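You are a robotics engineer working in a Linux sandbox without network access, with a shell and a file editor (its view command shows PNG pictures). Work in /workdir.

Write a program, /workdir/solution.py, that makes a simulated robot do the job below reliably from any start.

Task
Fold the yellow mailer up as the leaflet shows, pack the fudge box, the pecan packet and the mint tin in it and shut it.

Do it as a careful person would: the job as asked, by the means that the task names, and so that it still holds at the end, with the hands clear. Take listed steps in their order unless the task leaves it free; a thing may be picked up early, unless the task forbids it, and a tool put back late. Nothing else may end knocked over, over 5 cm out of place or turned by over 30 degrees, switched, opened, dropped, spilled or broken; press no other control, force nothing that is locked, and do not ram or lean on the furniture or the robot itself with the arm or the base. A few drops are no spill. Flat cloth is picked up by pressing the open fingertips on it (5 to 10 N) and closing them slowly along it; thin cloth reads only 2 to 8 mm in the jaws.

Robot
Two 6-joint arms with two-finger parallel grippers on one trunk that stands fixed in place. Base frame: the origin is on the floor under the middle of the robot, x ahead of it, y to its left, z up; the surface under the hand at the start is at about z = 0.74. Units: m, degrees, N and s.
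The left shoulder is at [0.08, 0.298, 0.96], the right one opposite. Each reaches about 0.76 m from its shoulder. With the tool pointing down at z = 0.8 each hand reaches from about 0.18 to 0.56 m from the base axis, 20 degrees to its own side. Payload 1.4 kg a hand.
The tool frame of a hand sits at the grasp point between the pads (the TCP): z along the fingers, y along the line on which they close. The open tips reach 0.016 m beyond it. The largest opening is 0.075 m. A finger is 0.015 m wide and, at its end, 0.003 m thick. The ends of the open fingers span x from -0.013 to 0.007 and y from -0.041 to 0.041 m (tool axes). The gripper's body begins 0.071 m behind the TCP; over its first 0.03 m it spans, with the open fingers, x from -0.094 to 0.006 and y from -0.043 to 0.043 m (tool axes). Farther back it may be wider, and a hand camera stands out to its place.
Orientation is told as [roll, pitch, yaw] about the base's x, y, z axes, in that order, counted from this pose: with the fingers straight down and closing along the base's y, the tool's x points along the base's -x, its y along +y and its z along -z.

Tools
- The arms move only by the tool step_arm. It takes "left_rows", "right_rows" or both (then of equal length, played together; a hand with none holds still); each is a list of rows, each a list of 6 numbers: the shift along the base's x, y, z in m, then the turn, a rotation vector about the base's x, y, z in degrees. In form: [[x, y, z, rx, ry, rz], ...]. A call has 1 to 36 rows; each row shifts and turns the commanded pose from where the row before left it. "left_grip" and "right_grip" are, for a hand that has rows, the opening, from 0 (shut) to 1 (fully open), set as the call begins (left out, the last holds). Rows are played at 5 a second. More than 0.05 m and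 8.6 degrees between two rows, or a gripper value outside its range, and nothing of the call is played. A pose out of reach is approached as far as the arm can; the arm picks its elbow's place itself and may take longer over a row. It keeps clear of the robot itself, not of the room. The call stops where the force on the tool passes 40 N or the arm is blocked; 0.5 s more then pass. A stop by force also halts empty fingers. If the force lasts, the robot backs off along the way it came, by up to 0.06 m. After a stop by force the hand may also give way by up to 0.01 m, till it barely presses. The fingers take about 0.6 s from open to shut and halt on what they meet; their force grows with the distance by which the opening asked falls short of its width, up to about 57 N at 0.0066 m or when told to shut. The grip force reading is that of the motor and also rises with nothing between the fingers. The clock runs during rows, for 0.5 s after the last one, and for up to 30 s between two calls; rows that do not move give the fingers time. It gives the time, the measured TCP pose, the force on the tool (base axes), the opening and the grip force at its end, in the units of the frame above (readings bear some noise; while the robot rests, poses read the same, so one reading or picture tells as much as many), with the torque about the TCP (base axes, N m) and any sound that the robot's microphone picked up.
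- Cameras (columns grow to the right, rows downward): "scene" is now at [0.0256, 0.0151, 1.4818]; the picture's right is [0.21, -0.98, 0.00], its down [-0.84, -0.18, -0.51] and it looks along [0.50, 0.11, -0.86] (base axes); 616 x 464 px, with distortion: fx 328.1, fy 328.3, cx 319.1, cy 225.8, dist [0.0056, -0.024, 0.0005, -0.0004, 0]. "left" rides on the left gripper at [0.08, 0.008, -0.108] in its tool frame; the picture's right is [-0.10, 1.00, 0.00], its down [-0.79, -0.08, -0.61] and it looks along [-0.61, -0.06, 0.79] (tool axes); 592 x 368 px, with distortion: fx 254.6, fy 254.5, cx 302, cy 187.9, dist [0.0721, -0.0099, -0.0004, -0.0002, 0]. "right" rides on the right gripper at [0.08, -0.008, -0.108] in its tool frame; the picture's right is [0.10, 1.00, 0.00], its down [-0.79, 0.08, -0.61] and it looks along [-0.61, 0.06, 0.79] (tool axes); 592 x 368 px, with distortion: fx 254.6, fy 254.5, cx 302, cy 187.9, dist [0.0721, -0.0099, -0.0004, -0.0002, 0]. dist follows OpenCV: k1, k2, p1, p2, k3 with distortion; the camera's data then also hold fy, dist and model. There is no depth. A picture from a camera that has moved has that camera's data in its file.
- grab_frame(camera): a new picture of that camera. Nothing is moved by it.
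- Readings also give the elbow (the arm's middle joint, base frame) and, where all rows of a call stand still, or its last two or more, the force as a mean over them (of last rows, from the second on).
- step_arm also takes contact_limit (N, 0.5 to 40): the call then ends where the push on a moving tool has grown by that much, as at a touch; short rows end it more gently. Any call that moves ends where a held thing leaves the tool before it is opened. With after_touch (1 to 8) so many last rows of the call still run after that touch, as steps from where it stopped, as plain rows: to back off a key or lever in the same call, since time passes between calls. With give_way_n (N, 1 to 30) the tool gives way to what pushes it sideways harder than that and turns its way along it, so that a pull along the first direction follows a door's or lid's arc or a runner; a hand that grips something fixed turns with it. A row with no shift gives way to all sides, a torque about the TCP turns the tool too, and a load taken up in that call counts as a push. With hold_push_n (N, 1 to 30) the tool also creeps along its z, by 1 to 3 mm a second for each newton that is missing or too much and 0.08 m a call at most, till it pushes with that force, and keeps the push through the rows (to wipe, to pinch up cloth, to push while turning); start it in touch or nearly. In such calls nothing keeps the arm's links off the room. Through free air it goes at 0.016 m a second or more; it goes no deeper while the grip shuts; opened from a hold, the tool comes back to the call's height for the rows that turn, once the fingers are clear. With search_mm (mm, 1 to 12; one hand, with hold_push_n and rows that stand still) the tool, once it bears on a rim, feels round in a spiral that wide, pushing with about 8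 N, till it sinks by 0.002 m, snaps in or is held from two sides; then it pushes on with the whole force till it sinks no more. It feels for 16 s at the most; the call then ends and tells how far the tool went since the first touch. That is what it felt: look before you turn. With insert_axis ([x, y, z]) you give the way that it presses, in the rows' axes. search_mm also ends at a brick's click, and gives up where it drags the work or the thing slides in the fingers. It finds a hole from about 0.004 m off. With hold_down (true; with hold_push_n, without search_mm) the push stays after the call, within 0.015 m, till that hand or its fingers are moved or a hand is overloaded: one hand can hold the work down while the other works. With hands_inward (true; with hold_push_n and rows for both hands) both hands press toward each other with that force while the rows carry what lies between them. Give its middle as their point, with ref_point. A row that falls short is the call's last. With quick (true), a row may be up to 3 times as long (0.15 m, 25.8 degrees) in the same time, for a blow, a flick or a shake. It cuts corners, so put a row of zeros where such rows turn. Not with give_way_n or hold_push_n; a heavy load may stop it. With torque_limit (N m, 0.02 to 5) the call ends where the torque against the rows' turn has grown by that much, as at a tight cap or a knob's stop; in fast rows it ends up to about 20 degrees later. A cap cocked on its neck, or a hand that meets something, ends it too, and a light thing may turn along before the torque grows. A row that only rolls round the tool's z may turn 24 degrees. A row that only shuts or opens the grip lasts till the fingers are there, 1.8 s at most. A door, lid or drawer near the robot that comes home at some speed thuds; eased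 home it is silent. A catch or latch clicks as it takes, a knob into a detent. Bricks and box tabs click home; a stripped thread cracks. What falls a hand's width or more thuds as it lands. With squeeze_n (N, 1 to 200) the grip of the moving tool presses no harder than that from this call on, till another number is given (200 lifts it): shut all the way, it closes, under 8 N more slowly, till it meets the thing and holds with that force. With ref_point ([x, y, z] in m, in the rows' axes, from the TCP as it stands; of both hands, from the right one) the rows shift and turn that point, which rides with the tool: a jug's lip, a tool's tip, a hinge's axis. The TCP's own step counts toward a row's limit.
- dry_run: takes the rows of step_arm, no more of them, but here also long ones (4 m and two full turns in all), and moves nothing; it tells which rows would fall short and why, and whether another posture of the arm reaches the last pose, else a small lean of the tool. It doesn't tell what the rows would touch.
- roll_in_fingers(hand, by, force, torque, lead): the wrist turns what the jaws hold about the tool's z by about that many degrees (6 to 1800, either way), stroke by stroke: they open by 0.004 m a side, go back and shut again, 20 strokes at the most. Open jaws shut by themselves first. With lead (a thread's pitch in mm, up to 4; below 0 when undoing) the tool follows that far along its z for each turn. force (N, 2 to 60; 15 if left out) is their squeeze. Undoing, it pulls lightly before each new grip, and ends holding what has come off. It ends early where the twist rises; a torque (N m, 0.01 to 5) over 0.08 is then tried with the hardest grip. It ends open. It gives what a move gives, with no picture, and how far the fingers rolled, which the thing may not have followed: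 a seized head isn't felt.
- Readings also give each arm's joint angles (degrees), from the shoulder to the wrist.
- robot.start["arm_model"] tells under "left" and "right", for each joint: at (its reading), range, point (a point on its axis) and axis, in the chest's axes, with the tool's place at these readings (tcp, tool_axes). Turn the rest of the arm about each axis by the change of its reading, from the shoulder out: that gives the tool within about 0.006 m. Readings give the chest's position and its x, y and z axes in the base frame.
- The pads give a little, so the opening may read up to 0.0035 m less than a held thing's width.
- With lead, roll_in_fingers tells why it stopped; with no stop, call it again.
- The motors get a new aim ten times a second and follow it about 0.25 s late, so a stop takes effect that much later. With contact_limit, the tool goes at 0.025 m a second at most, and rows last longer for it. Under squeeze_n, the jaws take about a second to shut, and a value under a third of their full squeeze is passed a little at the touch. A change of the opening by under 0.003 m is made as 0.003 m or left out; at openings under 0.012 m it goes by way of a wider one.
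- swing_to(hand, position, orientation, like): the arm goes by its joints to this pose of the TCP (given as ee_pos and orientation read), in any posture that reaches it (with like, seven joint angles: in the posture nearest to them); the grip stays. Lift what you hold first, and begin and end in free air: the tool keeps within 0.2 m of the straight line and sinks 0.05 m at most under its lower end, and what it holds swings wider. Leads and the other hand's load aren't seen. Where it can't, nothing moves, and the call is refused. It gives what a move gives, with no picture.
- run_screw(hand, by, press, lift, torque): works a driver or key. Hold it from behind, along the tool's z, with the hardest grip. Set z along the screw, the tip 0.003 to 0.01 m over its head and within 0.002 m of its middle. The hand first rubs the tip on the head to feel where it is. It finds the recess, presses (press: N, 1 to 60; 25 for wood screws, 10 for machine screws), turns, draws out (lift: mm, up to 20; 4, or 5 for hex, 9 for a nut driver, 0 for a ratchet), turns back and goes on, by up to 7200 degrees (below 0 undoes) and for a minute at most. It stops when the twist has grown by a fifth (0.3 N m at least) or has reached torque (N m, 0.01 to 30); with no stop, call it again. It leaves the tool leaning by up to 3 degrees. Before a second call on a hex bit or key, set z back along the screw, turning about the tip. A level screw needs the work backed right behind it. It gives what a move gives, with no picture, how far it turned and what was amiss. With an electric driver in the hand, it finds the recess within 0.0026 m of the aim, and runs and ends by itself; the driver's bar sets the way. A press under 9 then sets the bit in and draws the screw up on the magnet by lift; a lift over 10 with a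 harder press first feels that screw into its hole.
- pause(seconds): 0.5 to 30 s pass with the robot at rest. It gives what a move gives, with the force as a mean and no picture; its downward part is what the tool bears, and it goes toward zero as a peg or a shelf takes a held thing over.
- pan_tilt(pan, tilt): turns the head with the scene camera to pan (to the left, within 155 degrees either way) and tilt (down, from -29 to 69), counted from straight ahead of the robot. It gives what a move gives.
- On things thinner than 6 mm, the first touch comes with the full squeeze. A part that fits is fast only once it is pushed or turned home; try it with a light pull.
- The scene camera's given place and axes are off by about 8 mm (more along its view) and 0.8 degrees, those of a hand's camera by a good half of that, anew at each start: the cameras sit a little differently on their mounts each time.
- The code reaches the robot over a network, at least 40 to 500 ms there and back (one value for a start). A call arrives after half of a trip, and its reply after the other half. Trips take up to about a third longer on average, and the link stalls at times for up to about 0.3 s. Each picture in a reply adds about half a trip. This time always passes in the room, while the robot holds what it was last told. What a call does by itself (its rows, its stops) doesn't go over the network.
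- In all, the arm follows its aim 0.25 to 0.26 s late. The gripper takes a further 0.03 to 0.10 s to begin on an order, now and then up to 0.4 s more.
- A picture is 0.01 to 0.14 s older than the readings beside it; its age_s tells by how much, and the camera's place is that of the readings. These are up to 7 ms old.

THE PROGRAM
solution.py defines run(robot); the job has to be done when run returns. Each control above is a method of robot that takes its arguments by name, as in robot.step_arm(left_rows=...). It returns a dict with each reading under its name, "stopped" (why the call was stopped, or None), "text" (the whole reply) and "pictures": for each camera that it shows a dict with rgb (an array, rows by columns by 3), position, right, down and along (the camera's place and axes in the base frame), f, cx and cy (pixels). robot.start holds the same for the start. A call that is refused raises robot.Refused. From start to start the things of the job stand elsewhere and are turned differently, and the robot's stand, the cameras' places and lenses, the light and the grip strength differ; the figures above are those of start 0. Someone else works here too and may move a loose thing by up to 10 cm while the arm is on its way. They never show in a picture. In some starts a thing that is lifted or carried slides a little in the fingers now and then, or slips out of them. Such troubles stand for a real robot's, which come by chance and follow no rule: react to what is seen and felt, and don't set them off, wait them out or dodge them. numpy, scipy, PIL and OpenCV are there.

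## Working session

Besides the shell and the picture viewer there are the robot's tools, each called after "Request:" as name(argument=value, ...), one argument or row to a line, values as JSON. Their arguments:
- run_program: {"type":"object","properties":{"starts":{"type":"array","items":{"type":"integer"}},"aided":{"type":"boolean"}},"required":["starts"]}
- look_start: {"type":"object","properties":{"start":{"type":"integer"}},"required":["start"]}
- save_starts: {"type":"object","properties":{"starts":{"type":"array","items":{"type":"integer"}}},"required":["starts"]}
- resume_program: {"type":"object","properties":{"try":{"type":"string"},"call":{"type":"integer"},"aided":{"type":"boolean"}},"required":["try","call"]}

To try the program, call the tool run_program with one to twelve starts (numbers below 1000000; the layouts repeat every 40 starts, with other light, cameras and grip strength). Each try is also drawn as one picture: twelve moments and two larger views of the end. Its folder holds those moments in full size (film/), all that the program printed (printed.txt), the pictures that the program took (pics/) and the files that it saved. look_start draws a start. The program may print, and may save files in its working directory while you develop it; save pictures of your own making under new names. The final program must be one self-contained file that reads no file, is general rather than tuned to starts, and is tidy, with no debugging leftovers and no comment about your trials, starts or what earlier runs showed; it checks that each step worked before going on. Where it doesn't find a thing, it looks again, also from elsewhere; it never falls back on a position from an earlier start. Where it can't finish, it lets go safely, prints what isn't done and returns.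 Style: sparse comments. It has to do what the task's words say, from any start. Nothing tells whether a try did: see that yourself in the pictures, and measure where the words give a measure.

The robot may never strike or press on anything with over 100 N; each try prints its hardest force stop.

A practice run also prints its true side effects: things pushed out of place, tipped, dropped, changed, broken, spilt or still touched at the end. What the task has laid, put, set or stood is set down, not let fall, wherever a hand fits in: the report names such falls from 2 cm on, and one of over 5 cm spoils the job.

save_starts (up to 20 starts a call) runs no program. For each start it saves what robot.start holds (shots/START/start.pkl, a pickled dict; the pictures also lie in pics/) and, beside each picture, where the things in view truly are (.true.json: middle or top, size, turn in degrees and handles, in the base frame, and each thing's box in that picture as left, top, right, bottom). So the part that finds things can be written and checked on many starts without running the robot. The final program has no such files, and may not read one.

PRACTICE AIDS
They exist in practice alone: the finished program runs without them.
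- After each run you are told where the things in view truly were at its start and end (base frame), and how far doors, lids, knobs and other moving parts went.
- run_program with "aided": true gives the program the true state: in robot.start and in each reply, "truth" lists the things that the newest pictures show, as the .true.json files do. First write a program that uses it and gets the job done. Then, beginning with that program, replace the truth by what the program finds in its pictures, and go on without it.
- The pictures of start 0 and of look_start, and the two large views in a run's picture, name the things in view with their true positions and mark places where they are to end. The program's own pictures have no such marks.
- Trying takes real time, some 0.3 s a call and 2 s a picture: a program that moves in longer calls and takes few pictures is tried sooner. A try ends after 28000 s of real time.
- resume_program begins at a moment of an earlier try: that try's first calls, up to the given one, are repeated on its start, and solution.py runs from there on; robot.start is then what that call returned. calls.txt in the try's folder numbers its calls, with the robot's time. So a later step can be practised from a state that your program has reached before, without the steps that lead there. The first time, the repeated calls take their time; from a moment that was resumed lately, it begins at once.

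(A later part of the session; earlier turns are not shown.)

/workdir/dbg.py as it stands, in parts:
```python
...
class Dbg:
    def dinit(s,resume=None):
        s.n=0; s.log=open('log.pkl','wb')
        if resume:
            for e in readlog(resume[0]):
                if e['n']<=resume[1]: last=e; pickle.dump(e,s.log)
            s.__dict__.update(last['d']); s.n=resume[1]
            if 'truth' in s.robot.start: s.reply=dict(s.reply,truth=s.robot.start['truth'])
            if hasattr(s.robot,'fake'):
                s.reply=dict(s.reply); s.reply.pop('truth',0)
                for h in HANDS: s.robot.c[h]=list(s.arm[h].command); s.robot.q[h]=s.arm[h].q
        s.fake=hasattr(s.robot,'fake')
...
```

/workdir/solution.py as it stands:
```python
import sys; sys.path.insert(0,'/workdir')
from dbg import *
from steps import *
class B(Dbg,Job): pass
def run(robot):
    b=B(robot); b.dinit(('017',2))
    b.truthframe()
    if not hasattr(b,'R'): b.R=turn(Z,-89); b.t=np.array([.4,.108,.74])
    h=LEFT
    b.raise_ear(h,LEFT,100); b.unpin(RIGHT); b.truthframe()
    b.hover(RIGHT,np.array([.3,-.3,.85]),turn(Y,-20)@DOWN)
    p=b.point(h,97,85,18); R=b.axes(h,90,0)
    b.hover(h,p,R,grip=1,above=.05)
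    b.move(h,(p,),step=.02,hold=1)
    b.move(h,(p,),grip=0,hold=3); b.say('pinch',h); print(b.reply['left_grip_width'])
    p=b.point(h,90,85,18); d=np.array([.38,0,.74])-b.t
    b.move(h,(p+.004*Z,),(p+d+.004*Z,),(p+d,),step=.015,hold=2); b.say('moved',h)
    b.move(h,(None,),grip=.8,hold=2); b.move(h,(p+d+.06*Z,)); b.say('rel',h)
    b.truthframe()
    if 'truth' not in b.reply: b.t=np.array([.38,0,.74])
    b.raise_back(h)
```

Request:
resume_program(
  try="017_start0",
  call=2,
  aided=true,
)

```text
start 0: the program crashed; ended at 3 s after 0 calls; force stops 0; side effects: none; picture: runs/020_start0/film.png
truly, at the start (base frame, m): yellow mailer middle [0.4, 0.108, 0.741], turned -89.0 degrees; fudge box middle [0.301, 0.407, 0.749], turned -158.0 degrees; yellow mailer inside top [0.404, 0.108, 0.743], turned -89.0 degrees; pecan packet middle [0.553, 0.327, 0.748], turned -106.0 degrees; mint tin middle [0.438, -0.321, 0.748], turned 178.0 degrees; yellow mailer right front ear middle [0.317, -0.007, 0.741], turned to -0.0 degrees (shut 90.0, open 0.0); yellow mailer left front ear middle [0.313, 0.22, 0.741], turned to -0.0 degrees (shut 90.0, open 0.0); yellow mailer right outer wall middle [0.402, -0.018, 0.741], turned to -0.0 degrees (shut 90.0, open 0.0); yellow mailer front wall middle [0.314, 0.106, 0.741], turned to 0.0 degrees (shut 90.0, open 0.0); yellow mailer right wall top middle [0.403, -0.054, 0.741], turned to 0.0 degrees (shut 90.0, open 0.0); yellow mailer left wall top middle [0.398, 0.27, 0.741], turned to 0.0 degrees (shut 90.0, open 0.0); yellow mailer right inner wall middle [0.403, -0.089, 0.741], turned to 0.0 degrees (shut 90.0, open 0.0); yellow mailer left inner wall middle [0.397, 0.305, 0.741], turned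 to 0.0 degrees (shut 90.0, open 0.0); yellow mailer left outer wall middle [0.398, 0.234, 0.741], turned to -0.0 degrees (shut 90.0, open 0.0); yellow mailer left back ear middle [0.483, 0.223, 0.741], turned to 0.0 degrees (shut 90.0, open 0.0); yellow mailer right back ear middle [0.487, -0.004, 0.741], turned to 0.0 degrees (shut 90.0, open 0.0)
truly, at the end (base frame, m): yellow mailer middle [0.4, 0.108, 0.741], turned -89.0 degrees; fudge box middle [0.301, 0.407, 0.749], turned -158.0 degrees; yellow mailer inside top [0.404, 0.108, 0.743], turned -89.0 degrees; pecan packet middle [0.553, 0.327, 0.748], turned -106.0 degrees; mint tin middle [0.438, -0.321, 0.748], turned 178.0 degrees; yellow mailer left inner wall middle [0.397, 0.305, 0.741], turned to 0.0 degrees (shut 90.0, open 0.0); yellow mailer left wall top middle [0.398, 0.27, 0.741], turned to 0.0 degrees (shut 90.0, open 0.0); yellow mailer left front ear middle [0.313, 0.22, 0.741], turned to -0.0 degrees (shut 90.0, open 0.0); yellow mailer left outer wall middle [0.398, 0.234, 0.741], turned to -0.0 degrees (shut 90.0, open 0.0); yellow mailer left back ear middle [0.483, 0.223, 0.741], turned to 0.0 degrees (shut 90.0, open 0.0); yellow mailer front wall middle [0.314, 0.106, 0.741], turned to 0.0 degrees (shut 90.0, open 0.0)
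truly, parts that move: yellow mailer right front ear turns from 90 (shut) to 0 (open) degrees: -0 at the start, -0 to -0 on the way, -0 at the end; yellow mailer left front ear turns from 90 (shut) to 0 (open) degrees: -0 at the start, -0 to -0 on the way, -0 at the end; yellow mailer right outer wall turns from 90 (shut) to 0 (open) degrees: -0 at the start, -0 to -0 on the way, -0 at the end; yellow mailer front wall turns from 90 (shut) to 0 (open) degrees: 0 at the start, 0 to 0 on the way, 0 at the end; yellow mailer right wall top turns from 90 (shut) to 0 (open) degrees: 0 at the start, 0 to 0 on the way, 0 at the end; yellow mailer left wall top turns from 90 (shut) to 0 (open) degrees: 0 at the start, 0 to 0 on the way, 0 at the end; yellow mailer right inner wall turns from 90 (shut) to 0 (open) degrees: 0 at the start, 0 to 0 on the way, 0 at the end; yellow mailer left inner wall turns from 90 (shut) to 0 (open) degrees: 0 at the start, 0 to 0 on the way, 0 at the end
Traceback (most recent call last):
  File "solution.py", line 6, in run
    b=B(robot); b.dinit(('017',2))
                ~~~~~~~^^^^^^^^^^^
  File "/workdir/dbg.py", line 20, in dinit
    for h in HANDS: s.robot.c[h]=list(s.arm[h].command); s.robot.q[h]=s.arm[h].q
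                    ~~~~~~~~~^^^
TypeError: 'function' object does not support item assignment
```

```bash
cd /workdir; sed -i "s/hasattr(s.robot,'fake')/type(s.robot).__name__=='Fake'/g" dbg.py; python3 fake.py 2>&1| tail -1
```

```text
ok t 64.99999999999999
```

Request:
resume_program(
  try="017_start0",
  call=2,
  aided=true,
)

```text
start 0: the program ran to its end; ended at 74 s after 33 calls; force stops 0; side effects: care box is still touched; picture: runs/021_start0/film.png
truly, at the start (base frame, m): yellow mailer middle [0.4, 0.108, 0.741], turned -89.0 degrees; fudge box middle [0.301, 0.407, 0.749], turned -158.0 degrees; yellow mailer inside top [0.404, 0.108, 0.743], turned -89.0 degrees; pecan packet middle [0.553, 0.327, 0.748], turned -106.0 degrees; mint tin middle [0.438, -0.321, 0.748], turned 178.0 degrees; yellow mailer right front ear middle [0.317, -0.007, 0.741], turned to -0.0 degrees (shut 90.0, open 0.0); yellow mailer left front ear middle [0.313, 0.22, 0.741], turned to -0.0 degrees (shut 90.0, open 0.0); yellow mailer right outer wall middle [0.402, -0.018, 0.741], turned to -0.0 degrees (shut 90.0, open 0.0); yellow mailer front wall middle [0.314, 0.106, 0.741], turned to 0.0 degrees (shut 90.0, open 0.0); yellow mailer right wall top middle [0.403, -0.054, 0.741], turned to 0.0 degrees (shut 90.0, open 0.0); yellow mailer left wall top middle [0.398, 0.27, 0.741], turned to 0.0 degrees (shut 90.0, open 0.0); yellow mailer right inner wall middle [0.403, -0.089, 0.741], turned to 0.0 degrees (shut 90.0, open 0.0); yellow mailer left inner wall middle [0.397, 0.305, 0.741], turned to 0.0 degrees (shut 90.0, open 0.0); yellow mailer left outer wall middle [0.398, 0.234, 0.741], turned to -0.0 degrees (shut 90.0, open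 0.0); yellow mailer left back ear middle [0.483, 0.223, 0.741], turned to 0.0 degrees (shut 90.0, open 0.0); yellow mailer right back ear middle [0.487, -0.004, 0.741], turned to 0.0 degrees (shut 90.0, open 0.0)
truly, at the end (base frame, m): yellow mailer middle [0.402, 0.104, 0.741], turned -92.0 degrees; fudge box middle [0.301, 0.407, 0.749], turned -158.0 degrees; yellow mailer inside top [0.406, 0.104, 0.743], turned -92.0 degrees; pecan packet middle [0.553, 0.327, 0.748], turned -106.0 degrees; yellow mailer right front ear middle [0.313, -0.007, 0.742], turned to 0.0 degrees (shut 90.0, open 0.0); yellow mailer right outer wall middle [0.398, -0.022, 0.742], turned to 0.0 degrees (shut 90.0, open 0.0); yellow mailer front wall middle [0.316, 0.106, 0.742], turned to 0.1 degrees (shut 90.0, open 0.0); yellow mailer right wall top middle [0.397, -0.058, 0.742], turned to -0.0 degrees (shut 90.0, open 0.0); yellow mailer left inner wall middle [0.407, 0.301, 0.742], turned to -0.0 degrees (shut 90.0, open 0.0); yellow mailer left wall top middle [0.406, 0.266, 0.742], turned to -0.0 degrees (shut 90.0, open 0.0); yellow mailer left back ear middle [0.49, 0.215, 0.742], turned to 0.0 degrees (shut 90.0, open 0.0); yellow mailer right back ear middle [0.484, -0.012, 0.742], turned to 0.0 degrees (shut 90.0, open 0.0); yellow mailer left outer wall middle [0.405, 0.23, 0.742], turned to 0.0 degrees (shut 90.0, open 0.0); yellow mailer right inner wall middle [0.396, -0.093, 0.742], turned to -0.0 degrees (shut 90.0, open 0.0); yellow mailer back wall middle [0.488, 0.102, 0.742], turned to -0.0 degrees (shut 90.0, open 0.0); yellow mailer left lid wing middle [0.576, 0.205, 0.742], turned to 0.0 degrees (shut 90.0, open 0.0)
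truly, parts that move: yellow mailer right front ear turns from 90 (shut) to 0 (open) degrees: -0 at the start, -0 to -0 on the way, 0 at the end; yellow mailer left front ear turns from 90 (shut) to 0 (open) degrees: -0 at the start, -0 to -0 on the way, 0 at the end; yellow mailer right outer wall turns from 90 (shut) to 0 (open) degrees: -0 at the start, -0 to -0 on the way, 0 at the end; yellow mailer front wall turns from 90 (shut) to 0 (open) degrees: 0 at the start, 0 to 0.1 on the way, 0.1 at the end; yellow mailer right wall top turns from 90 (shut) to 0 (open) degrees: 0 at the start, 0 to 0 on the way, -0 at the end; yellow mailer left wall top turns from 90 (shut) to 0 (open) degrees: 0 at the start, 0 to 0 on the way, -0 at the end; yellow mailer right inner wall turns from 90 (shut) to 0 (open) degrees: 0 at the start, 0 to 0 on the way, -0 at the end; yellow mailer left inner wall turns from 90 (shut) to 0 (open) degrees: 0 at the start, 0 to 0 on the way, -0 at the end
[5] pin r[42 79 -1] e[-2  6  4] F[ 1  0 12]  | M[0.4, 0.108, 0.742] y-89 t0 
[8] down l[-144   82    0] e[-3  0 -2] F[ 0 -1  1]  | M[0.4, 0.108, 0.742] y-89 t0 
[9] edge l[-138   81    0] e[ 2 -1 -1] F[-4  1  1]  | M[0.4, 0.108, 0.742] y-89 t0 
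[10] 40 l[-119   79   22] e[-8  3  9] F[0 0 0]  | M[0.4, 0.108, 0.742] y-89 t0 
[11] flipped l[-84  78  31] e[0 3 5] F[-1 -2  0]  | M[0.4, 0.108, 0.742] y-89 t0 
[12] off l[-146   87   75] e[ 2 -5  1] F[-1  1  0]  | M[0.4, 0.108, 0.742] y-89 t0 
[17] pinch l[-94  83  16] e[-3  2  2] F[0 0 1]  | M[0.4, 0.108, 0.742] y-89 t0 
0.0
[18] moved l[18 63 19] e[ 0  0 -1] F[0 0 1]  | M[0.4, 0.108, 0.742] y-89 t0 
[20] rel l[21 69 78] e[-3 -6  0] F[0 0 0]  | M[0.4, 0.108, 0.742] y-89 t0 
[23] pin r[ 58 -30  -7] e[-3  5 10] F[-1  1  7]  | M[0.4, 0.108, 0.741] y-89 t0 
[26] under l[-115   96    4] e[ 3 -2  0] F[-2  3  1]  | M[0.402, 0.105, 0.741] y-91 t0 
[27] hook l[-90  94   4] e[-4  0 -4] F[-1  1  0]  | M[0.402, 0.104, 0.741] y-92 t0 
[28] back 20 l[-78  86   9] e[-7  7  3] F[ 0  2 -1] r[ 58 -31  -7] e[-3  6 10] F[1 0 8]  | M[0.402, 0.104, 0.741] y-92 t0 
[29] back 50 l[-80  89  32] e[ 2 -6 -2] F[ 1 -1  0] r[ 58 -31  -7] e[-3  6 10] F[2 0 7]  | M[0.402, 0.104, 0.741] y-92 t0 
[30] back 80 l[-79  67  41] e[ 1 -2  0] F[ 1 -2  0] r[ 58 -31  -7] e[-3  6 10] F[1 0 8]  | M[0.402, 0.104, 0.741] y-92 t0 
[31] back 110 l[-77  41  36] e[-1  3  4] F[ 0  2 -1] r[ 58 -31  -7] e[-3  6 10] F[1 0 7]  | M[0.402, 0.104, 0.741] y-92 t0 
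[32] back 136 l[-77  24  28] e[-1  4  5] F[-1  2 -1] r[ 58 -31  -7] e[-3  6 10] F[0 0 9]  | M[0.402, 0.104, 0.741] y-92 t0 
[33] dwell  | M[0.402, 0.104, 0.741] y-92 t0 
[35] free  | M[0.402, 0.104, 0.741] y-92 t0
```

```bash
cd /workdir && ls && cat core.py && cat steps.py && cat dbg.py && cat solution.py
```

```text
__pycache__
core.py
dbg.py
dev.py
dev2.py
fake.py
geo.py
kin.py
model.py
mont.py
pics
runs
shots
solution.py
start0
steps.py
tmp
vis0.py
import re

import cv2
import numpy as np
from scipy.spatial.transform import Rotation

LEFT, RIGHT = 'left', 'right'
HANDS = (LEFT, RIGHT)
OTHER = {LEFT: RIGHT, RIGHT: LEFT}
SIGN = {LEFT: -1, RIGHT: 1}
X, Y, Z = np.eye(3)
DOWN = np.diag([-1., 1., -1.])
TIP = np.array([-.002, 0, .016])
JOINTS = [0, 1, 3, 4, 5, 6]
FRICTION = np.radians([.28, 1.05, .82, .7, .7, .75])
STIFFNESS = np.array([80, 80, 80, 10, 10, 10.])


class Trouble(Exception):
    pass


class OutOfReach(Trouble):
    pass


def cos(deg):
    return np.cos(np.radians(deg))


def sin(deg):
    return np.sin(np.radians(deg))


def wrap(deg, period=360):
    return (deg + period / 2) % period - period / 2


def unit(v):
    return np.asarray(v, float) / np.linalg.norm(v)


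def rotation(v):
    return cv2.Rodrigues(np.asarray(v, float))[0]


def turn(axis, deg):
    return rotation(np.radians(deg) * np.asarray(axis, float))


def rotvec(R):
    v = np.array([R[2, 1] - R[1, 2], R[0, 2] - R[2, 0], R[1, 0] - R[0, 1]]) / 2
    s = np.linalg.norm(v)
    return v if s < 1e-9 else v * np.arctan2(s, (np.trace(R) - 1) / 2) / s


class Arm:
    """Kinematics of one arm, and the aim that it was last given."""

    def __init__(self, start, name):
        model = start['arm_model'][name]
        C, origin = np.array(start['chest axes']).T, np.array(start['chest position'])
        self.name = name
        self.q0 = np.radians(np.array(model['at'])[JOINTS])
        self.low, self.high = np.radians(np.array(model['range'])[JOINTS]).T
        self.points = np.array(model['point'])[JOINTS] @ C.T + origin
        self.axes = [unit(C @ a) for a in np.array(model['axis'])[JOINTS]]
        self.R0 = Rotation.from_matrix(C @ np.array(model['tool_axes']).T).as_matrix()
        self.tip0 = C @ model['tcp'] + origin + self.R0 @ TIP
        self.command = self.pose(start)
        self.q, self.drag, self.force = self.joints(start), np.zeros(6), np.zeros(3)

    def pose(self, reply):
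        R = Rotation.from_euler('xyz', reply[self.name + '_orientation'], degrees=True).as_matrix() @ DOWN
        return np.array(reply[self.name + '_ee_pos']), R

    def joints(self, reply):
        p, R = self.pose(reply)
        seed = np.radians(np.array(reply[self.name + '_joint angles'])[JOINTS])
        return self.solve(p + R @ TIP, R, seed)[0]

    def chain(self, q):
        R, t, axes, points = np.eye(3), np.zeros(3), [], []
        for axis, point, angle in zip(self.axes, self.points, q - self.q0):
            axes.append(R @ axis)
            points.append(R @ point + t)
            R = R @ rotation(axis * angle)
            t = points[-1] - R @ point
        tip = R @ self.tip0 + t
        return tip, R @ self.R0, np.array(axes), np.cross(axes, tip - points)

    def place(self, q=None):
        return self.chain(self.q if q is None else q)[:2]

    def solve(self, tip, R, q):
        for _ in range(50):
            p, Rq, axes, levers = self.chain(q)
            error = np.r_[tip - p, .2 * rotvec(R @ Rq.T)]
            if error @ error < 1e-10:
                break
            J = np.hstack([levers, .2 * axes])
            dq = np.linalg.solve(J @ J.T + 1e-5 * np.eye(6), J @ error)
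            q = np.clip(q + dq * min(1, .4 / np.abs(dq).max()), self.low, self.high)
        return q, np.linalg.norm(error)

    def posture(self, tip, R):
        for seed in (self.q, np.radians([0, 40, 80, 40, 90, 0]), np.radians([0, 40, 60, 40, 90 + 40 * SIGN[self.name], 0])):
            q, error = self.solve(tip, R, seed)
            if error < 5e-4:
                return q
        raise OutOfReach(f'the {self.name} hand cannot reach {np.round(tip, 3)}')

    def aim(self, q, drag, force):
        """The TCP command that holds posture q against the joints' friction and pushes with this force."""
        q = q + FRICTION * drag + self.chain(q)[3] @ force / STIFFNESS
        tip, R = self.place(np.clip(q, self.low + .002, self.high - .002))
        return tip - R @ TIP, R


class Body:
    """Moves the fingertips along waypoints (tip, axes, force); None keeps what was."""

    def __init__(self, robot):
        self.robot = robot
        self.reply = robot.start
        self.arm = {h: Arm(robot.start, h) for h in HANDS}

    def call(self, name, **args):
        self.reply = getattr(self.robot, name)(**args)
        return self.reply

    def tip(self, hand):
        arm = self.arm[hand]
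        return arm.place(arm.joints(self.reply))[0]

    def trace(self, hand, waypoints, step):
        arm = self.arm[hand]
        q, (tip, R), force, track = arm.q, arm.place(), arm.force, []
        for waypoint in waypoints:
            goal = [old if new is None else np.array(new, float) for new, old in zip(list(waypoint) + [None] * 2, (tip, R, force))]
            swing = rotvec(goal[1] @ R.T)
            n = int(max(np.linalg.norm(goal[0] - tip) / step, np.linalg.norm(swing) / .1, np.linalg.norm(goal[2] - force) / 3) - .01) + 1
            for u in np.arange(1, n + 1) / n:
                q, error = arm.solve(tip + u * (goal[0] - tip), rotation(u * swing) @ R, q)
                if error > 1e-3:
                    raise OutOfReach(f'the {hand} hand cannot reach {np.round(goal[0], 3)}')
                track.append((q, force + u * (goal[2] - force)))
            tip, R, force = goal
        return track

    def move(self, hand, *waypoints, step=.03, hold=0, **options):
        return self.play({hand: self.trace(hand, waypoints, step)}, hold, **{(f'{hand}_grip' if k == 'grip' else k): v for k, v in options.items()})

    def swing(self, hand, tip, R):
        """The way to a pose by the joints, as a track."""
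        arm = self.arm[hand]
        goal = arm.posture(tip, R)
        start, R0 = arm.place()
        n = int(max(np.abs(goal - arm.q).max() / .13, np.linalg.norm(tip - start) / .04, np.linalg.norm(rotvec(R @ R0.T)) / .12)) + 1
        return [(arm.q + (goal - arm.q) * k / n, np.zeros(3)) for k in range(1, n + 1)]

    def play(self, tracks, hold=0, **options):
        length = max(map(len, tracks.values())) + hold
        states = {h: [(self.arm[h].q, self.arm[h].drag, self.arm[h].force, self.arm[h].command)] for h in tracks}
        for i in range(length):
            new = {}
            for h, track in tracks.items():
                q, force = track[min(i, len(track) - 1)]
                last = states[h][-1]
                drag = np.clip(last[1] + (q - last[0]) / np.radians(.15), -1, 1)
                p, R = self.arm[h].aim(q, drag, force)
                new[h] = q, drag, force, p - last[3][0], rotvec(R @ last[3][1].T)
            parts = int(max(max(np.linalg.norm(s[3]) / .049, np.linalg.norm(s[4]) / .146) for s in new.values())) + 1
            for h, (q, drag, force, shift, swing) in new.items():
                for _ in range(parts):
                    p, R = states[h][-1][3]
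                    states[h].append((q, drag, force, (p + shift / parts, rotation(swing / parts) @ R)))
        count = len(next(iter(states.values()))) - 1
        for first in range(0, count, 36):
            last = min(first + 36, count)
            for h, track in states.items():
                poses = [s[3] for s in track[first:last + 1]]
                options[h + '_rows'] = [np.r_[b[0] - a[0], np.degrees(rotvec(b[1] @ a[1].T))].tolist() for a, b in zip(poses, poses[1:])]
                arm = self.arm[h]
                arm.q, arm.drag, arm.force, arm.command = track[last]
            self.call('step_arm', **options)
            if self.reply['stopped']:
                raise Trouble(self.reply['stopped'])
        return self.reply
from core import *

TABLE = .74
MM = .001


def hand_axes(back, camera):
    """Tool axes from the direction fingertip to wrist and the side on which the camera is to be."""
    z = -unit(back)
    x = unit(camera - z * (z @ camera))
    return np.array([x, np.cross(z, x), z]).T


def slope(elevation, azimuth):
    return np.array([cos(elevation) * cos(azimuth), cos(elevation) * sin(azimuth), sin(elevation)])


class Job(Body):
    def point(self, side, x, y, z):
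        """A point of the mailer's frame in mm, with x toward that side."""
        return self.t + MM * self.vector(side, x, y, z)

    def vector(self, side, x, y, z):
        return self.R @ [SIGN[side] * x, y, z]

    def axes(self, side, elevation, azimuth, camera=(0, -1, 0)):
        return hand_axes(self.vector(side, *slope(elevation, azimuth)), self.vector(side, *camera))

    def homeward(self, hand, tip):
        return unit((self.arm[hand].points[0] - tip) * [1, 1, 0])

    def hover(self, hand, tip, R, grip=0, above=.04):
        self.play({hand: self.swing(hand, tip + above * Z, R)}, **{hand + '_grip': grip})

    def pin(self, hand, tip, R, force=9):
        self.hover(hand, tip, R)
        self.move(hand, (tip + .006 * Z,), step=.02, hold=1)
        self.move(hand, (tip,), (None, None, -force * Z), step=.004, hold=1)
        self.say('pin', hand)

    def unpin(self, hand, up=.05):
        self.arm[hand].q = self.arm[hand].joints(self.reply)
        self.move(hand, (None, None, 0 * Z), (self.tip(hand) + up * Z,))

    def flip(self, hand, edge, inward, radius, R, angle):
        """Raises a flat panel by its edge; returns the way of the fingertip as a function of the angle."""
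        start = edge - .009 * inward
        self.hover(hand, start, R)
        self.move(hand, (start + .006 * Z,), step=.02, hold=2)
        self.move(hand, (start - .002 * Z,), step=.003, hold=1)
        self.say('down', hand)
        start = self.tip(hand)
        home = self.homeward(hand, edge)
        way = unit(inward - home * min(0, home @ inward))
        goal = start + way * ((edge - start) @ inward + .002) / (way @ inward)
        self.move(hand, (start, None, -1.5 * Z), (goal, None, 2 * way - 1.5 * Z), (None, None, 3 * inward - Z), step=.004, hold=1)
        self.say('edge', hand)
        hinge = self.tip(hand) + radius * inward

        def arc(a):
            r = radius - .012 * np.clip((a - 45) / 35, 0, 1)
            out = Z * sin(a) - inward * cos(a)
            return hinge + r * out, None, -3 * out * np.clip((80 - a) / 35, 0, 1)
        self.move(hand, *map(arc, np.linspace(5, 40, 6)), step=.01)
        self.say('40', hand)
        self.move(hand, *map(arc, np.linspace(48, angle, int((angle - 48) / 9) + 2)), step=.01, hold=1)
        self.say('flipped', hand)
        return arc

    def raise_ear(self, hand, side, angle):
        self.pin(OTHER[hand], self.point(side, -40, 85, 3), self.axes(OTHER[side], 65, -50))
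        inward = self.vector(side, -1, 0, 0)
        arc = self.flip(hand, self.point(side, 138.5, 82, 0), inward, .048, self.axes(side, 82, 0), angle)
        self.move(hand, (arc(angle)[0] - .05 * inward,), (arc(angle)[0] - .06 * inward + .04 * Z,))
        self.say('off', hand)

    def raise_back(self, hand):
        pin = OTHER[hand]
        self.pin(pin, self.point(pin, 55, -25, 3), self.axes(pin, 38, -15))

        def way(a, x, f=0):
            tip = self.point(hand, x, 54 + 40 * cos(a) + 4 * sin(a), max(0, 2 + 40 * sin(a) - 4 * cos(a)))
            R = self.axes(hand, np.interp(a, [0, 20, 40, 60, 80, 100, 135], [36, 32, 25, 22, 22, 26, 32]), np.interp(a, [40, 100], [-15, 5]))
            return tip, R, self.vector(hand, -f, 0, 0)
        self.hover(hand, *way(0, 145)[:2])
        self.move(hand, (self.point(hand, 145, 94, 6),), step=.02, hold=2)
        self.move(hand, (self.point(hand, 112, 94, 4),), step=.008)
        self.say('under', hand)
        self.move(hand, way(0, 94, 2), step=.004, hold=1)
        self.say('hook', hand)
        for A in ((5, 10, 15, 20), (30, 40, 50), (60, 70, 80), (90, 100, 110), (120, 128, 136)):
            self.move(hand, *[way(a, np.interp(a, [5, 30], [94, 78]), np.interp(a, [20, 50], [2, 0])) for a in A], step=.01, hold=1)
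            self.say(f'back {A[-1]}', hand, pin)
        self.call('pause', seconds=10)
        self.say('dwell')
        self.move(hand, *[way(a, 78) for a in (120, 100, 80, 62)], step=.02)
        self.move(hand, (way(62, 170)[0],), (way(62, 190)[0] + .05 * Z,))
        self.say('free')
import sys,pickle,glob
from core import *
from dev import tsum
np.set_printoptions(precision=4,suppress=True,linewidth=200)
def readlog(d):
    f=open(glob.glob(f'/workdir/runs/{d}*/log.pkl')[0],'rb'); o=[]
    while True:
        try: o.append(pickle.load(f))
        except EOFError: return o
class Dbg:
    def dinit(s,resume=None):
        s.n=0; s.log=open('log.pkl','wb')
        if resume:
            for e in readlog(resume[0]):
                if e['n']<=resume[1]: last=e; pickle.dump(e,s.log)
            s.__dict__.update(last['d']); s.n=resume[1]
            if 'truth' in s.robot.start: s.reply=dict(s.reply,truth=s.robot.start['truth'])
            if type(s.robot).__name__=='Fake':
                s.reply=dict(s.reply); s.reply.pop('truth',0)
                for h in HANDS: s.robot.c[h]=list(s.arm[h].command); s.robot.q[h]=s.arm[h].q
        s.fake=type(s.robot).__name__=='Fake'
    def call(s,name,**a):
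        r=super().call(name,**a); s.n+=1
        d={k:v for k,v in s.__dict__.items() if k not in('robot','log','n','fake')}; d['reply']={k:v for k,v in r.items() if k!='pictures'}
        pickle.dump(dict(n=s.n,name=name,args=a,d=d),s.log); s.log.flush()
        ex=' '.join(l for l in r['text'].split('\n') if not l.startswith(('time','left_','right_','chest','head','left joints','right joints')))
        if ex.strip() and name!='grab_frame': print(f'  <{s.n}>',ex[:200])
        return r
    def say(s,tag,*hs):
        o=f'[{s.n}] {tag} '
        for h in hs:
            t=s.tip(h); e=s.arm[h].place()[0]-t; F=np.array(s.reply[h+'_force'])
            if hasattr(s,'R'): t,e,F=s.R.T@(t-s.t),s.R.T@e,s.R.T@F
            o+=f'{h[0]}{np.round(t*1e3).astype(int)} e{np.round(e*1e3).astype(int)} F{np.round(F).astype(int)} '
        print(o,'|',tsum(s.reply))
    def truthframe(s):
        for t in s.reply.get('truth',[]):
            if t['name']=='yellow mailer': s.t=np.array([*t['centre'][:2],.74]); s.R=turn(Z,t['yaw'])
import sys; sys.path.insert(0,'/workdir')
from dbg import *
from steps import *
class B(Dbg,Job): pass
def run(robot):
    b=B(robot); b.dinit(('017',2))
    b.truthframe()
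    if not hasattr(b,'R'): b.R=turn(Z,-89); b.t=np.array([.4,.108,.74])
    h=LEFT
    b.raise_ear(h,LEFT,100); b.unpin(RIGHT); b.truthframe()
    b.hover(RIGHT,np.array([.3,-.3,.85]),turn(Y,-20)@DOWN)
    p=b.point(h,97,85,18); R=b.axes(h,90,0)
    b.hover(h,p,R,grip=1,above=.05)
    b.move(h,(p,),step=.02,hold=1)
    b.move(h,(p,),grip=0,hold=3); b.say('pinch',h); print(b.reply['left_grip_width'])
    p=b.point(h,90,85,18); d=np.array([.38,0,.74])-b.t
    b.move(h,(p+.004*Z,),(p+d+.004*Z,),(p+d,),step=.015,hold=2); b.say('moved',h)
    b.move(h,(None,),grip=.8,hold=2); b.move(h,(p+d+.06*Z,)); b.say('rel',h)
    b.truthframe()
    if 'truth' not in b.reply: b.t=np.array([.38,0,.74])
    b.raise_back(h)
```

```bash
cd /workdir && cat fake.py geo.py model.py vis0.py tmp/fit0.py; ls runs tmp
```

```text
import pickle,numpy as np
from dev import *
class Fake:
    fake=True
    class Refused(Exception): pass
    def __init__(s,start=0):
        s.start=pickle.load(open(f'/workdir/shots/{start}/start.pkl','rb')); s.last=dict(s.start)
        s.K={h:Kin(s.start,h) for h in H}; s.q={h:s.K[h].q0.copy() for h in H}
        s.c={h:list(s.K[h].fk(s.q[h])) for h in H}; s.t=0
    def rep(s):
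        r=dict(s.last); r['stopped']=None; r['text']=''; r['time']=s.t
        for h in H:
            p,R=s.K[h].fk(s.q[h]); r[h+'_ee_pos']=list(p); r[h+'_orientation']=list(R2ori(R))
            a=np.zeros(7); a[J]=np.degrees(s.q[h]); r[h+'_joint angles']=list(a)
        s.last=r; return r
    def step_arm(s,**k):
        for h in H:
            for row in k.get(h+'_rows',[]):
                s.c[h]=[s.c[h][0]+row[:3],Rot.from_rotvec(row[3:],degrees=True).as_matrix()@s.c[h][1]]
                s.q[h]=s.K[h].ik(*s.c[h],s.q[h])[0]
        s.t+=.5+.2*max(len(k.get(h+'_rows',[])) for h in H)
        return s.rep()
    def grab_frame(s,camera): r=s.rep(); r['pictures']=s.start['pictures']; return r
    def pause(s,seconds): s.t+=seconds; return s.rep()
if __name__=='__main__':
    import runpy,os,sys
    os.chdir('/workdir/tmp'); f=Fake(int(sys.argv[1]) if len(sys.argv)>1 else 0); runpy.run_path('/workdir/solution.py')['run'](f); print('ok t',f.t)
import numpy as np, pickle, cv2
from kin import *
from model import PAN, frames
TIP=np.array([-0.002,0,0.016])
def sdf(P,tip,R,w=0):
    t=(P-tip)@R+TIP; x,y,u=t[...,0],np.abs(t[...,1]),.016-t[...,2]
    xs=-np.interp(u,[0,.055,.072],[.010,.055,.105]); th=np.interp(u,[0,.03,.05,.075,.095],[.002,.0095,.018,.035,.04])
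    m=np.maximum
    f=m(m(m(x-.004,(xs-x)*.78),m((y-w/2-th)*.93,w/2-y)),m(-u,u-.095))
    b=m(m(m(x-.006,-.1-x),y-.048),m(.085-u,u-.125))
    c=m(np.hypot(x+.044,y)-.035,m(.11-u,u-.24))
    cam=np.sqrt((x-.083)**2+y**2+(u-.128)**2)-.022
    st=m(np.hypot(y,u-.128)-.006,m(-x,x-.083))
    return np.minimum.reduce([f,b,c,cam,st])
def cloud(w=0):
    g=np.stack(np.meshgrid(np.arange(-.11,.11,.004),np.arange(-.084,.085,.004),np.arange(-.228,.017,.004),indexing='ij'),-1).reshape(-1,3)
    d=sdf(g,TIP,np.eye(3),w); return g[(d<=0.0005)&(d>-.004)]-TIP
_C={}
def pts(tip,R,w=0):
    if w not in _C: _C[w]=cloud(w)
    return tip+_C[w]@R.T
def _grid(poly):
    lo,hi=poly.min(0),poly.max(0); o=[]
    for x in np.arange(lo[0]+.001,hi[0],.004):
        for y in np.arange(lo[1]+.001,hi[1],.004):
            if cv2.pointPolygonTest((poly*1e3).astype(np.float32),(x*1e3,y*1e3),False)>=0: o.append((x,y,0))
    for a,b in zip(poly,np.roll(poly,-1,0)):
        n=int(np.linalg.norm(b-a)/.002)+1; o+=[(*(a+(b-a)*k/n),0) for k in range(n)]
    return np.array(o)
G={n:_grid(p['poly']) for n,p in PAN.items()}
def clear(ang,tip,R,w=0,names=None):
    F=frames(ang,t=np.array([0,0,.00135])); return {n:sdf(G[n]@F[n][0].T+F[n][1],tip,R,w).min()*1e3-1.35 for n in names or PAN}
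def hand(el,az,c=(0,-1,0),s=1):
    e,a=np.radians([el,az]); m=np.array([s,1,1]); z=-np.array([np.cos(e)*np.cos(a),np.cos(e)*np.sin(a),np.sin(e)])*m
    x=np.array(c,float)*m; x-=z*(x@z); x/=np.linalg.norm(x); return np.array([x,np.cross(z,x),z]).T
st=pickle.load(open('/workdir/shots/0/start.pkl','rb')); KK={1:Kin(st,'right'),-1:Kin(st,'left')}
RM=np.array([[0,1,0],[-1,0,0],[0,0,1.]])
def reach(tip,R,s=1,M=(.38,0,.74)):
    K=KK[s]; Rb=RM@R; p=RM@tip+M-Rb@TIP; best=None
    for q0 in (np.radians([0,40,80,40,90,0]),np.radians([-s*10,40,60,40,90+s*40,0]),np.radians([-s*10,40,60,40,90-s*40,0])):
        q,e=K.ik(p,Rb,q0)
        if e<1e-4: return np.degrees(np.minimum(q-K.lim[:,0],K.lim[:,1]-q).min()),np.degrees(q).round()
    return -99,None
import numpy as np, cv2
from scipy.spatial.transform import Rotation as Rot
from kin import rod
HALF=.00135
def _sym(h): return h+[(-x,y) for x,y in h[::-1]]
def _panels():
    P={}
    def add(n,parent,pt,ax,poly,crease):
        P[n]=dict(parent=parent,pt=np.array([pt[0],pt[1],0])/1e3,ax=np.array(ax,float),poly=np.array(poly,float)/1e3)
    add('base',None,(0,0),(1,0,0),_sym([(93.4,-54),(93.4,54)]),0)
    add('F','base',(0,-54),(-1,0,0),_sym([(4,-108.6),(9,-112.5),(11,-119),(90,-119),(90,-54)]),0)
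    add('B','base',(0,54),(1,0,0),_sym([(90,54),(90,119)]),0)
    add('L','B',(0,119),(1,0,0),_sym([(82,119),(82,223.7)]),0)
    add('T','L',(0,223.7),(1,0,0),_sym([(77,223.7),(77,264),(74.6,273),(68,279.4),(59,281.8)]),0)
    for k,s in (('l',-1),('r',1)):
        m=lambda pts,t=1:[(s*x,t*y) for x,y in pts]
        ax=(0,-s,0)
        ear=[(90,57),(136,57),(138.3,60),(138.3,104),(116,117),(90,117.5)]
        add(k+'fe','F',(s*90,0),ax,m(ear,-1),0)
        add(k+'be','B',(s*90,0),ax,m(ear),0)
        add(k+'w','L',(s*82,0),ax,m([(82,121),(95,124),(110,134),(125,150),(137.7,168),(137.7,199),(82,216.5)]),0)
        add(k+'o','base',(s*93.4,0),ax,m([(93.4,-55.4),(158.3,-55.4),(158.3,55.4),(93.4,55.4)]),0)
        add(k+'t',k+'o',(s*158.3,0),ax,m([(158.3,-50),(165.1,-50),(165.1,50),(158.3,50)]),0)
        add(k+'i',k+'t',(s*165.1,0),ax,m([(165.1,-50),(228,-49.5),(228,49.5),(165.1,50)]),0)
    for p in P.values():
        if cv2.contourArea(p['poly'].astype(np.float32),True)<0: p['poly']=p['poly'][::-1]
    return P
PAN=_panels()
def frames(ang,R=np.eye(3),t=np.zeros(3)):
    F={}
    for n,p in PAN.items():
        if p['parent'] is None: F[n]=(R,t); continue
        Rp,tp=F[p['parent']]; Rh=rod(p['ax'],np.radians(ang.get(n,0)))
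        F[n]=(Rp@Rh,tp+Rp@(p['pt']-Rh@p['pt']))
    return F
def rz(d): return rod(np.array([0,0,1.]),np.radians(d))
def flat_mask(sc,pad=.3):
    n=int(2*pad*sc); m=np.zeros((n,n),np.uint8)
    for p in PAN.values(): cv2.fillPoly(m,[np.round((p['poly']+pad)*sc*16).astype(np.int32)],1,shift=4)
    return m
def outline(step=.004):
    m=flat_mask(4000); pts=[];nrm=[];nm=[]
    for n,p in PAN.items():
        V=p['poly']
        for a,b in zip(V,np.roll(V,-1,0)):
            L=np.linalg.norm(b-a); k=max(1,int(L/step)); d=(b-a)/L; o=np.array([d[1],-d[0]])
            for u in (np.arange(k)+.5)/k:
                x=a+(b-a)*u
                if all(not m[int((x[1]+o[1]*e+.3)*4000),int((x[0]+o[0]*e+.3)*4000)] for e in (.001,.003,.005)): pts.append(x);nrm.append(o);nm.append(n)
    return np.array(pts),np.array(nrm),np.array(nm)
def yellow(rgb):
    f=rgb.astype(np.float32); r,g,b=f[...,0],f[...,1],f[...,2]
    y=np.minimum(r,g*1.4)-b
    return y,y/(np.maximum(r,g)+12)
import numpy as np, cv2, json
from scipy.spatial.transform import Rotation as Rot
def load(f):
    d=json.load(open(f+'.json')); d['rgb']=cv2.imread(f+'.png')[:,:,::-1].copy(); return d
class Cam:
    def __init__(s,d):
        s.p=np.array(d['position'],float); s.R=Rot.from_matrix(np.array([d['right'],d['down'],d['along']]).T).as_matrix()
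        s.K=np.array([[d['f'],0,d['cx']],[0,d['fy'],d['cy']],[0,0,1.]]); s.d=np.array(d['dist'],float); s.rgb=d['rgb']
    def proj(s,P):
        c=(np.asarray(P,float)-s.p)@s.R; z=np.maximum(c[...,2],1e-3); x=c[...,0]/z;y=c[...,1]/z; r=np.minimum(x*x+y*y,3)
        k1,k2,p1,p2,k3=s.d; g=1+r*(k1+r*(k2+r*k3))
        return np.stack([s.K[0,0]*(x*g+2*p1*x*y+p2*(r+2*x*x))+s.K[0,2],s.K[1,1]*(y*g+p1*(r+2*y*y)+2*p2*x*y)+s.K[1,2]],-1)
    def ray(s,uv):
        n=cv2.undistortPoints(np.array(uv,float).reshape(-1,1,2),s.K,s.d).reshape(-1,2)
        return np.c_[n,np.ones(len(n))]@s.R.T
    def plane(s,uv,z):
        r=s.ray(uv); return s.p+r*((z-s.p[2])/r[:,2:])
def rect(c,M,yaw,sc=2000,xr=(-.25,.25),yr=(-.14,.3),z=.743):
    x,y=np.meshgrid(np.arange(xr[0],xr[1],1/sc),np.arange(yr[1],yr[0],-1/sc))
    a=np.radians(yaw);P=np.stack([M[0]+x*np.cos(a)-y*np.sin(a),M[1]+x*np.sin(a)+y*np.cos(a),0*x+z],-1)
    uv=c.proj(P).astype(np.float32)
    return cv2.remap(c.rgb,uv[...,0],uv[...,1],cv2.INTER_CUBIC)
import sys; sys.path.insert(0,'/workdir')
from vis0 import *; from model import *
from scipy.ndimage import map_coordinates as mc
from scipy.optimize import least_squares
np.set_printoptions(precision=2,suppress=True,linewidth=200)
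PT,NR,NM=outline()
def edges(c,P,Q,rng):
    y,s=yellow(c.rgb); u=c.proj(P); n=c.proj(Q)-u; return u,n
def fitcam(c,M,yaw):
    R=rz(yaw); t=np.array([M[0],M[1],.7427]); P=np.c_[PT,0*PT[:,0]]@R.T+t; T=np.c_[-NR[:,1],NR[:,0],0*NR[:,0]]@R.T; N=np.c_[NR,0*NR[:,0]]@R.T
    y,s=yellow(c.rgb); p0,R0=c.p.copy(),c.R.copy(); x=np.zeros(6); Hh,W=y.shape
    def setx(x): c.p=p0+x[:3]; c.R=Rot.from_rotvec(x[3:]).as_matrix()@R0
    for rng in (22,14,8,4,3,3):
        u=c.proj(P); tt=c.proj(P+.001*T)-u; n=np.c_[tt[:,1],-tt[:,0]]; n/=np.linalg.norm(n,axis=1)[:,None]; n*=np.sign(((c.proj(P+.001*N)-u)*n).sum(1))[:,None]
        d=np.arange(-rng-3,rng+3.01,.5); S=u[:,None]+n[:,None]*d[None,:,None]
        pr=mc(y,[S[...,1],S[...,0]],order=1); ps=mc(s,[S[...,1],S[...,0]],order=1)
        g=pr[:,:-4]-pr[:,4:]; g=g[:,4:-4]; k=g.argmax(1); i=np.arange(len(k))
        a=pr[i,k+1];b=pr[i,k+11]; seg=np.stack([pr[i,k+1+j] for j in range(11)],1)
        off=d[k+1]+.5*(np.clip((seg-b[:,None])/(a-b+1e-3)[:,None],0,1).sum(1)-.5)
        ok=(ps[i,k+1]>.45)&(ps[i,k+11]<.3)&(u[:,0]>rng+3)&(u[:,0]<W-rng-4)&(u[:,1]>rng+3)&(u[:,1]<Hh-rng-4)&((P-c.p)@c.R[:,2]>.03)
        tg=(u+n*off[:,None])[ok]
        def f(x):
            setx(x); return np.r_[((c.proj(P[ok])-tg)*n[ok]).sum(1),x[:3]/.03,x[3:]/.1]
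        x=least_squares(f,x,loss='cauchy',f_scale=max(.6,rng/5),x_scale=[.001]*3+[.003]*3).x; r=f(x)[:-6]
    w=c.plane(tg,.7427); e=((w-P[ok])*N[ok]).sum(1)
    return x,r,np.where(ok)[0],e
if __name__=='__main__':
    E=[[] for _ in PT]
    for f in ['003_start0/pics/017_left','003_start0/pics/010_left','003_start0/pics/003_scene','004_start0/pics/004_left','004_start0/pics/009_left','004_start0/pics/012_right']+['012_start0/pics/%03d_left'%i for i in (4,6,9,24,27)]:
        c=Cam(load('runs/'+f)); x,r,idx,e=fitcam(c,(.4,.1078),-88.9)
        print(f,x[:3]*1e3,np.degrees(x[3:]),len(r),np.median(abs(r)).round(2))
        for i,ee,rr in zip(idx,e,r):
            if abs(rr)<3 and 'scene' not in f: E[i].append(ee)
    from collections import defaultdict
    G=defaultdict(list)
    for i in range(len(PT)):
        sx=np.sign(PT[i,0]); G[NM[i][-1 if NM[i][0] in 'lr' else 0:] if len(NM[i])<3 else NM[i][1:],round(NR[i,0]*sx,1),round(NR[i,1],1)]+=E[i]
    for k,v in G.items():
        if v: print(k,len(v),round(np.median(v)*1e3,2),round(np.std(v)*1e3,2))
runs:
003_start0
004_start0
005_start0
006_start0
007_start0
008_start0
009_start0
010_start0
011_start0
012_start0
013_start0
014_start0
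015_start0
016_start0
017_start0
018_start0
019_start0
020_start0
021_start0

tmp:
a.png
an.py
an2.py
an3.py
fit0.py
hand.py
leaf.png
log.pkl
m.png
m0.png
m1.png
m2.png
r.py
s1.py
tab.py
tab2.py
```

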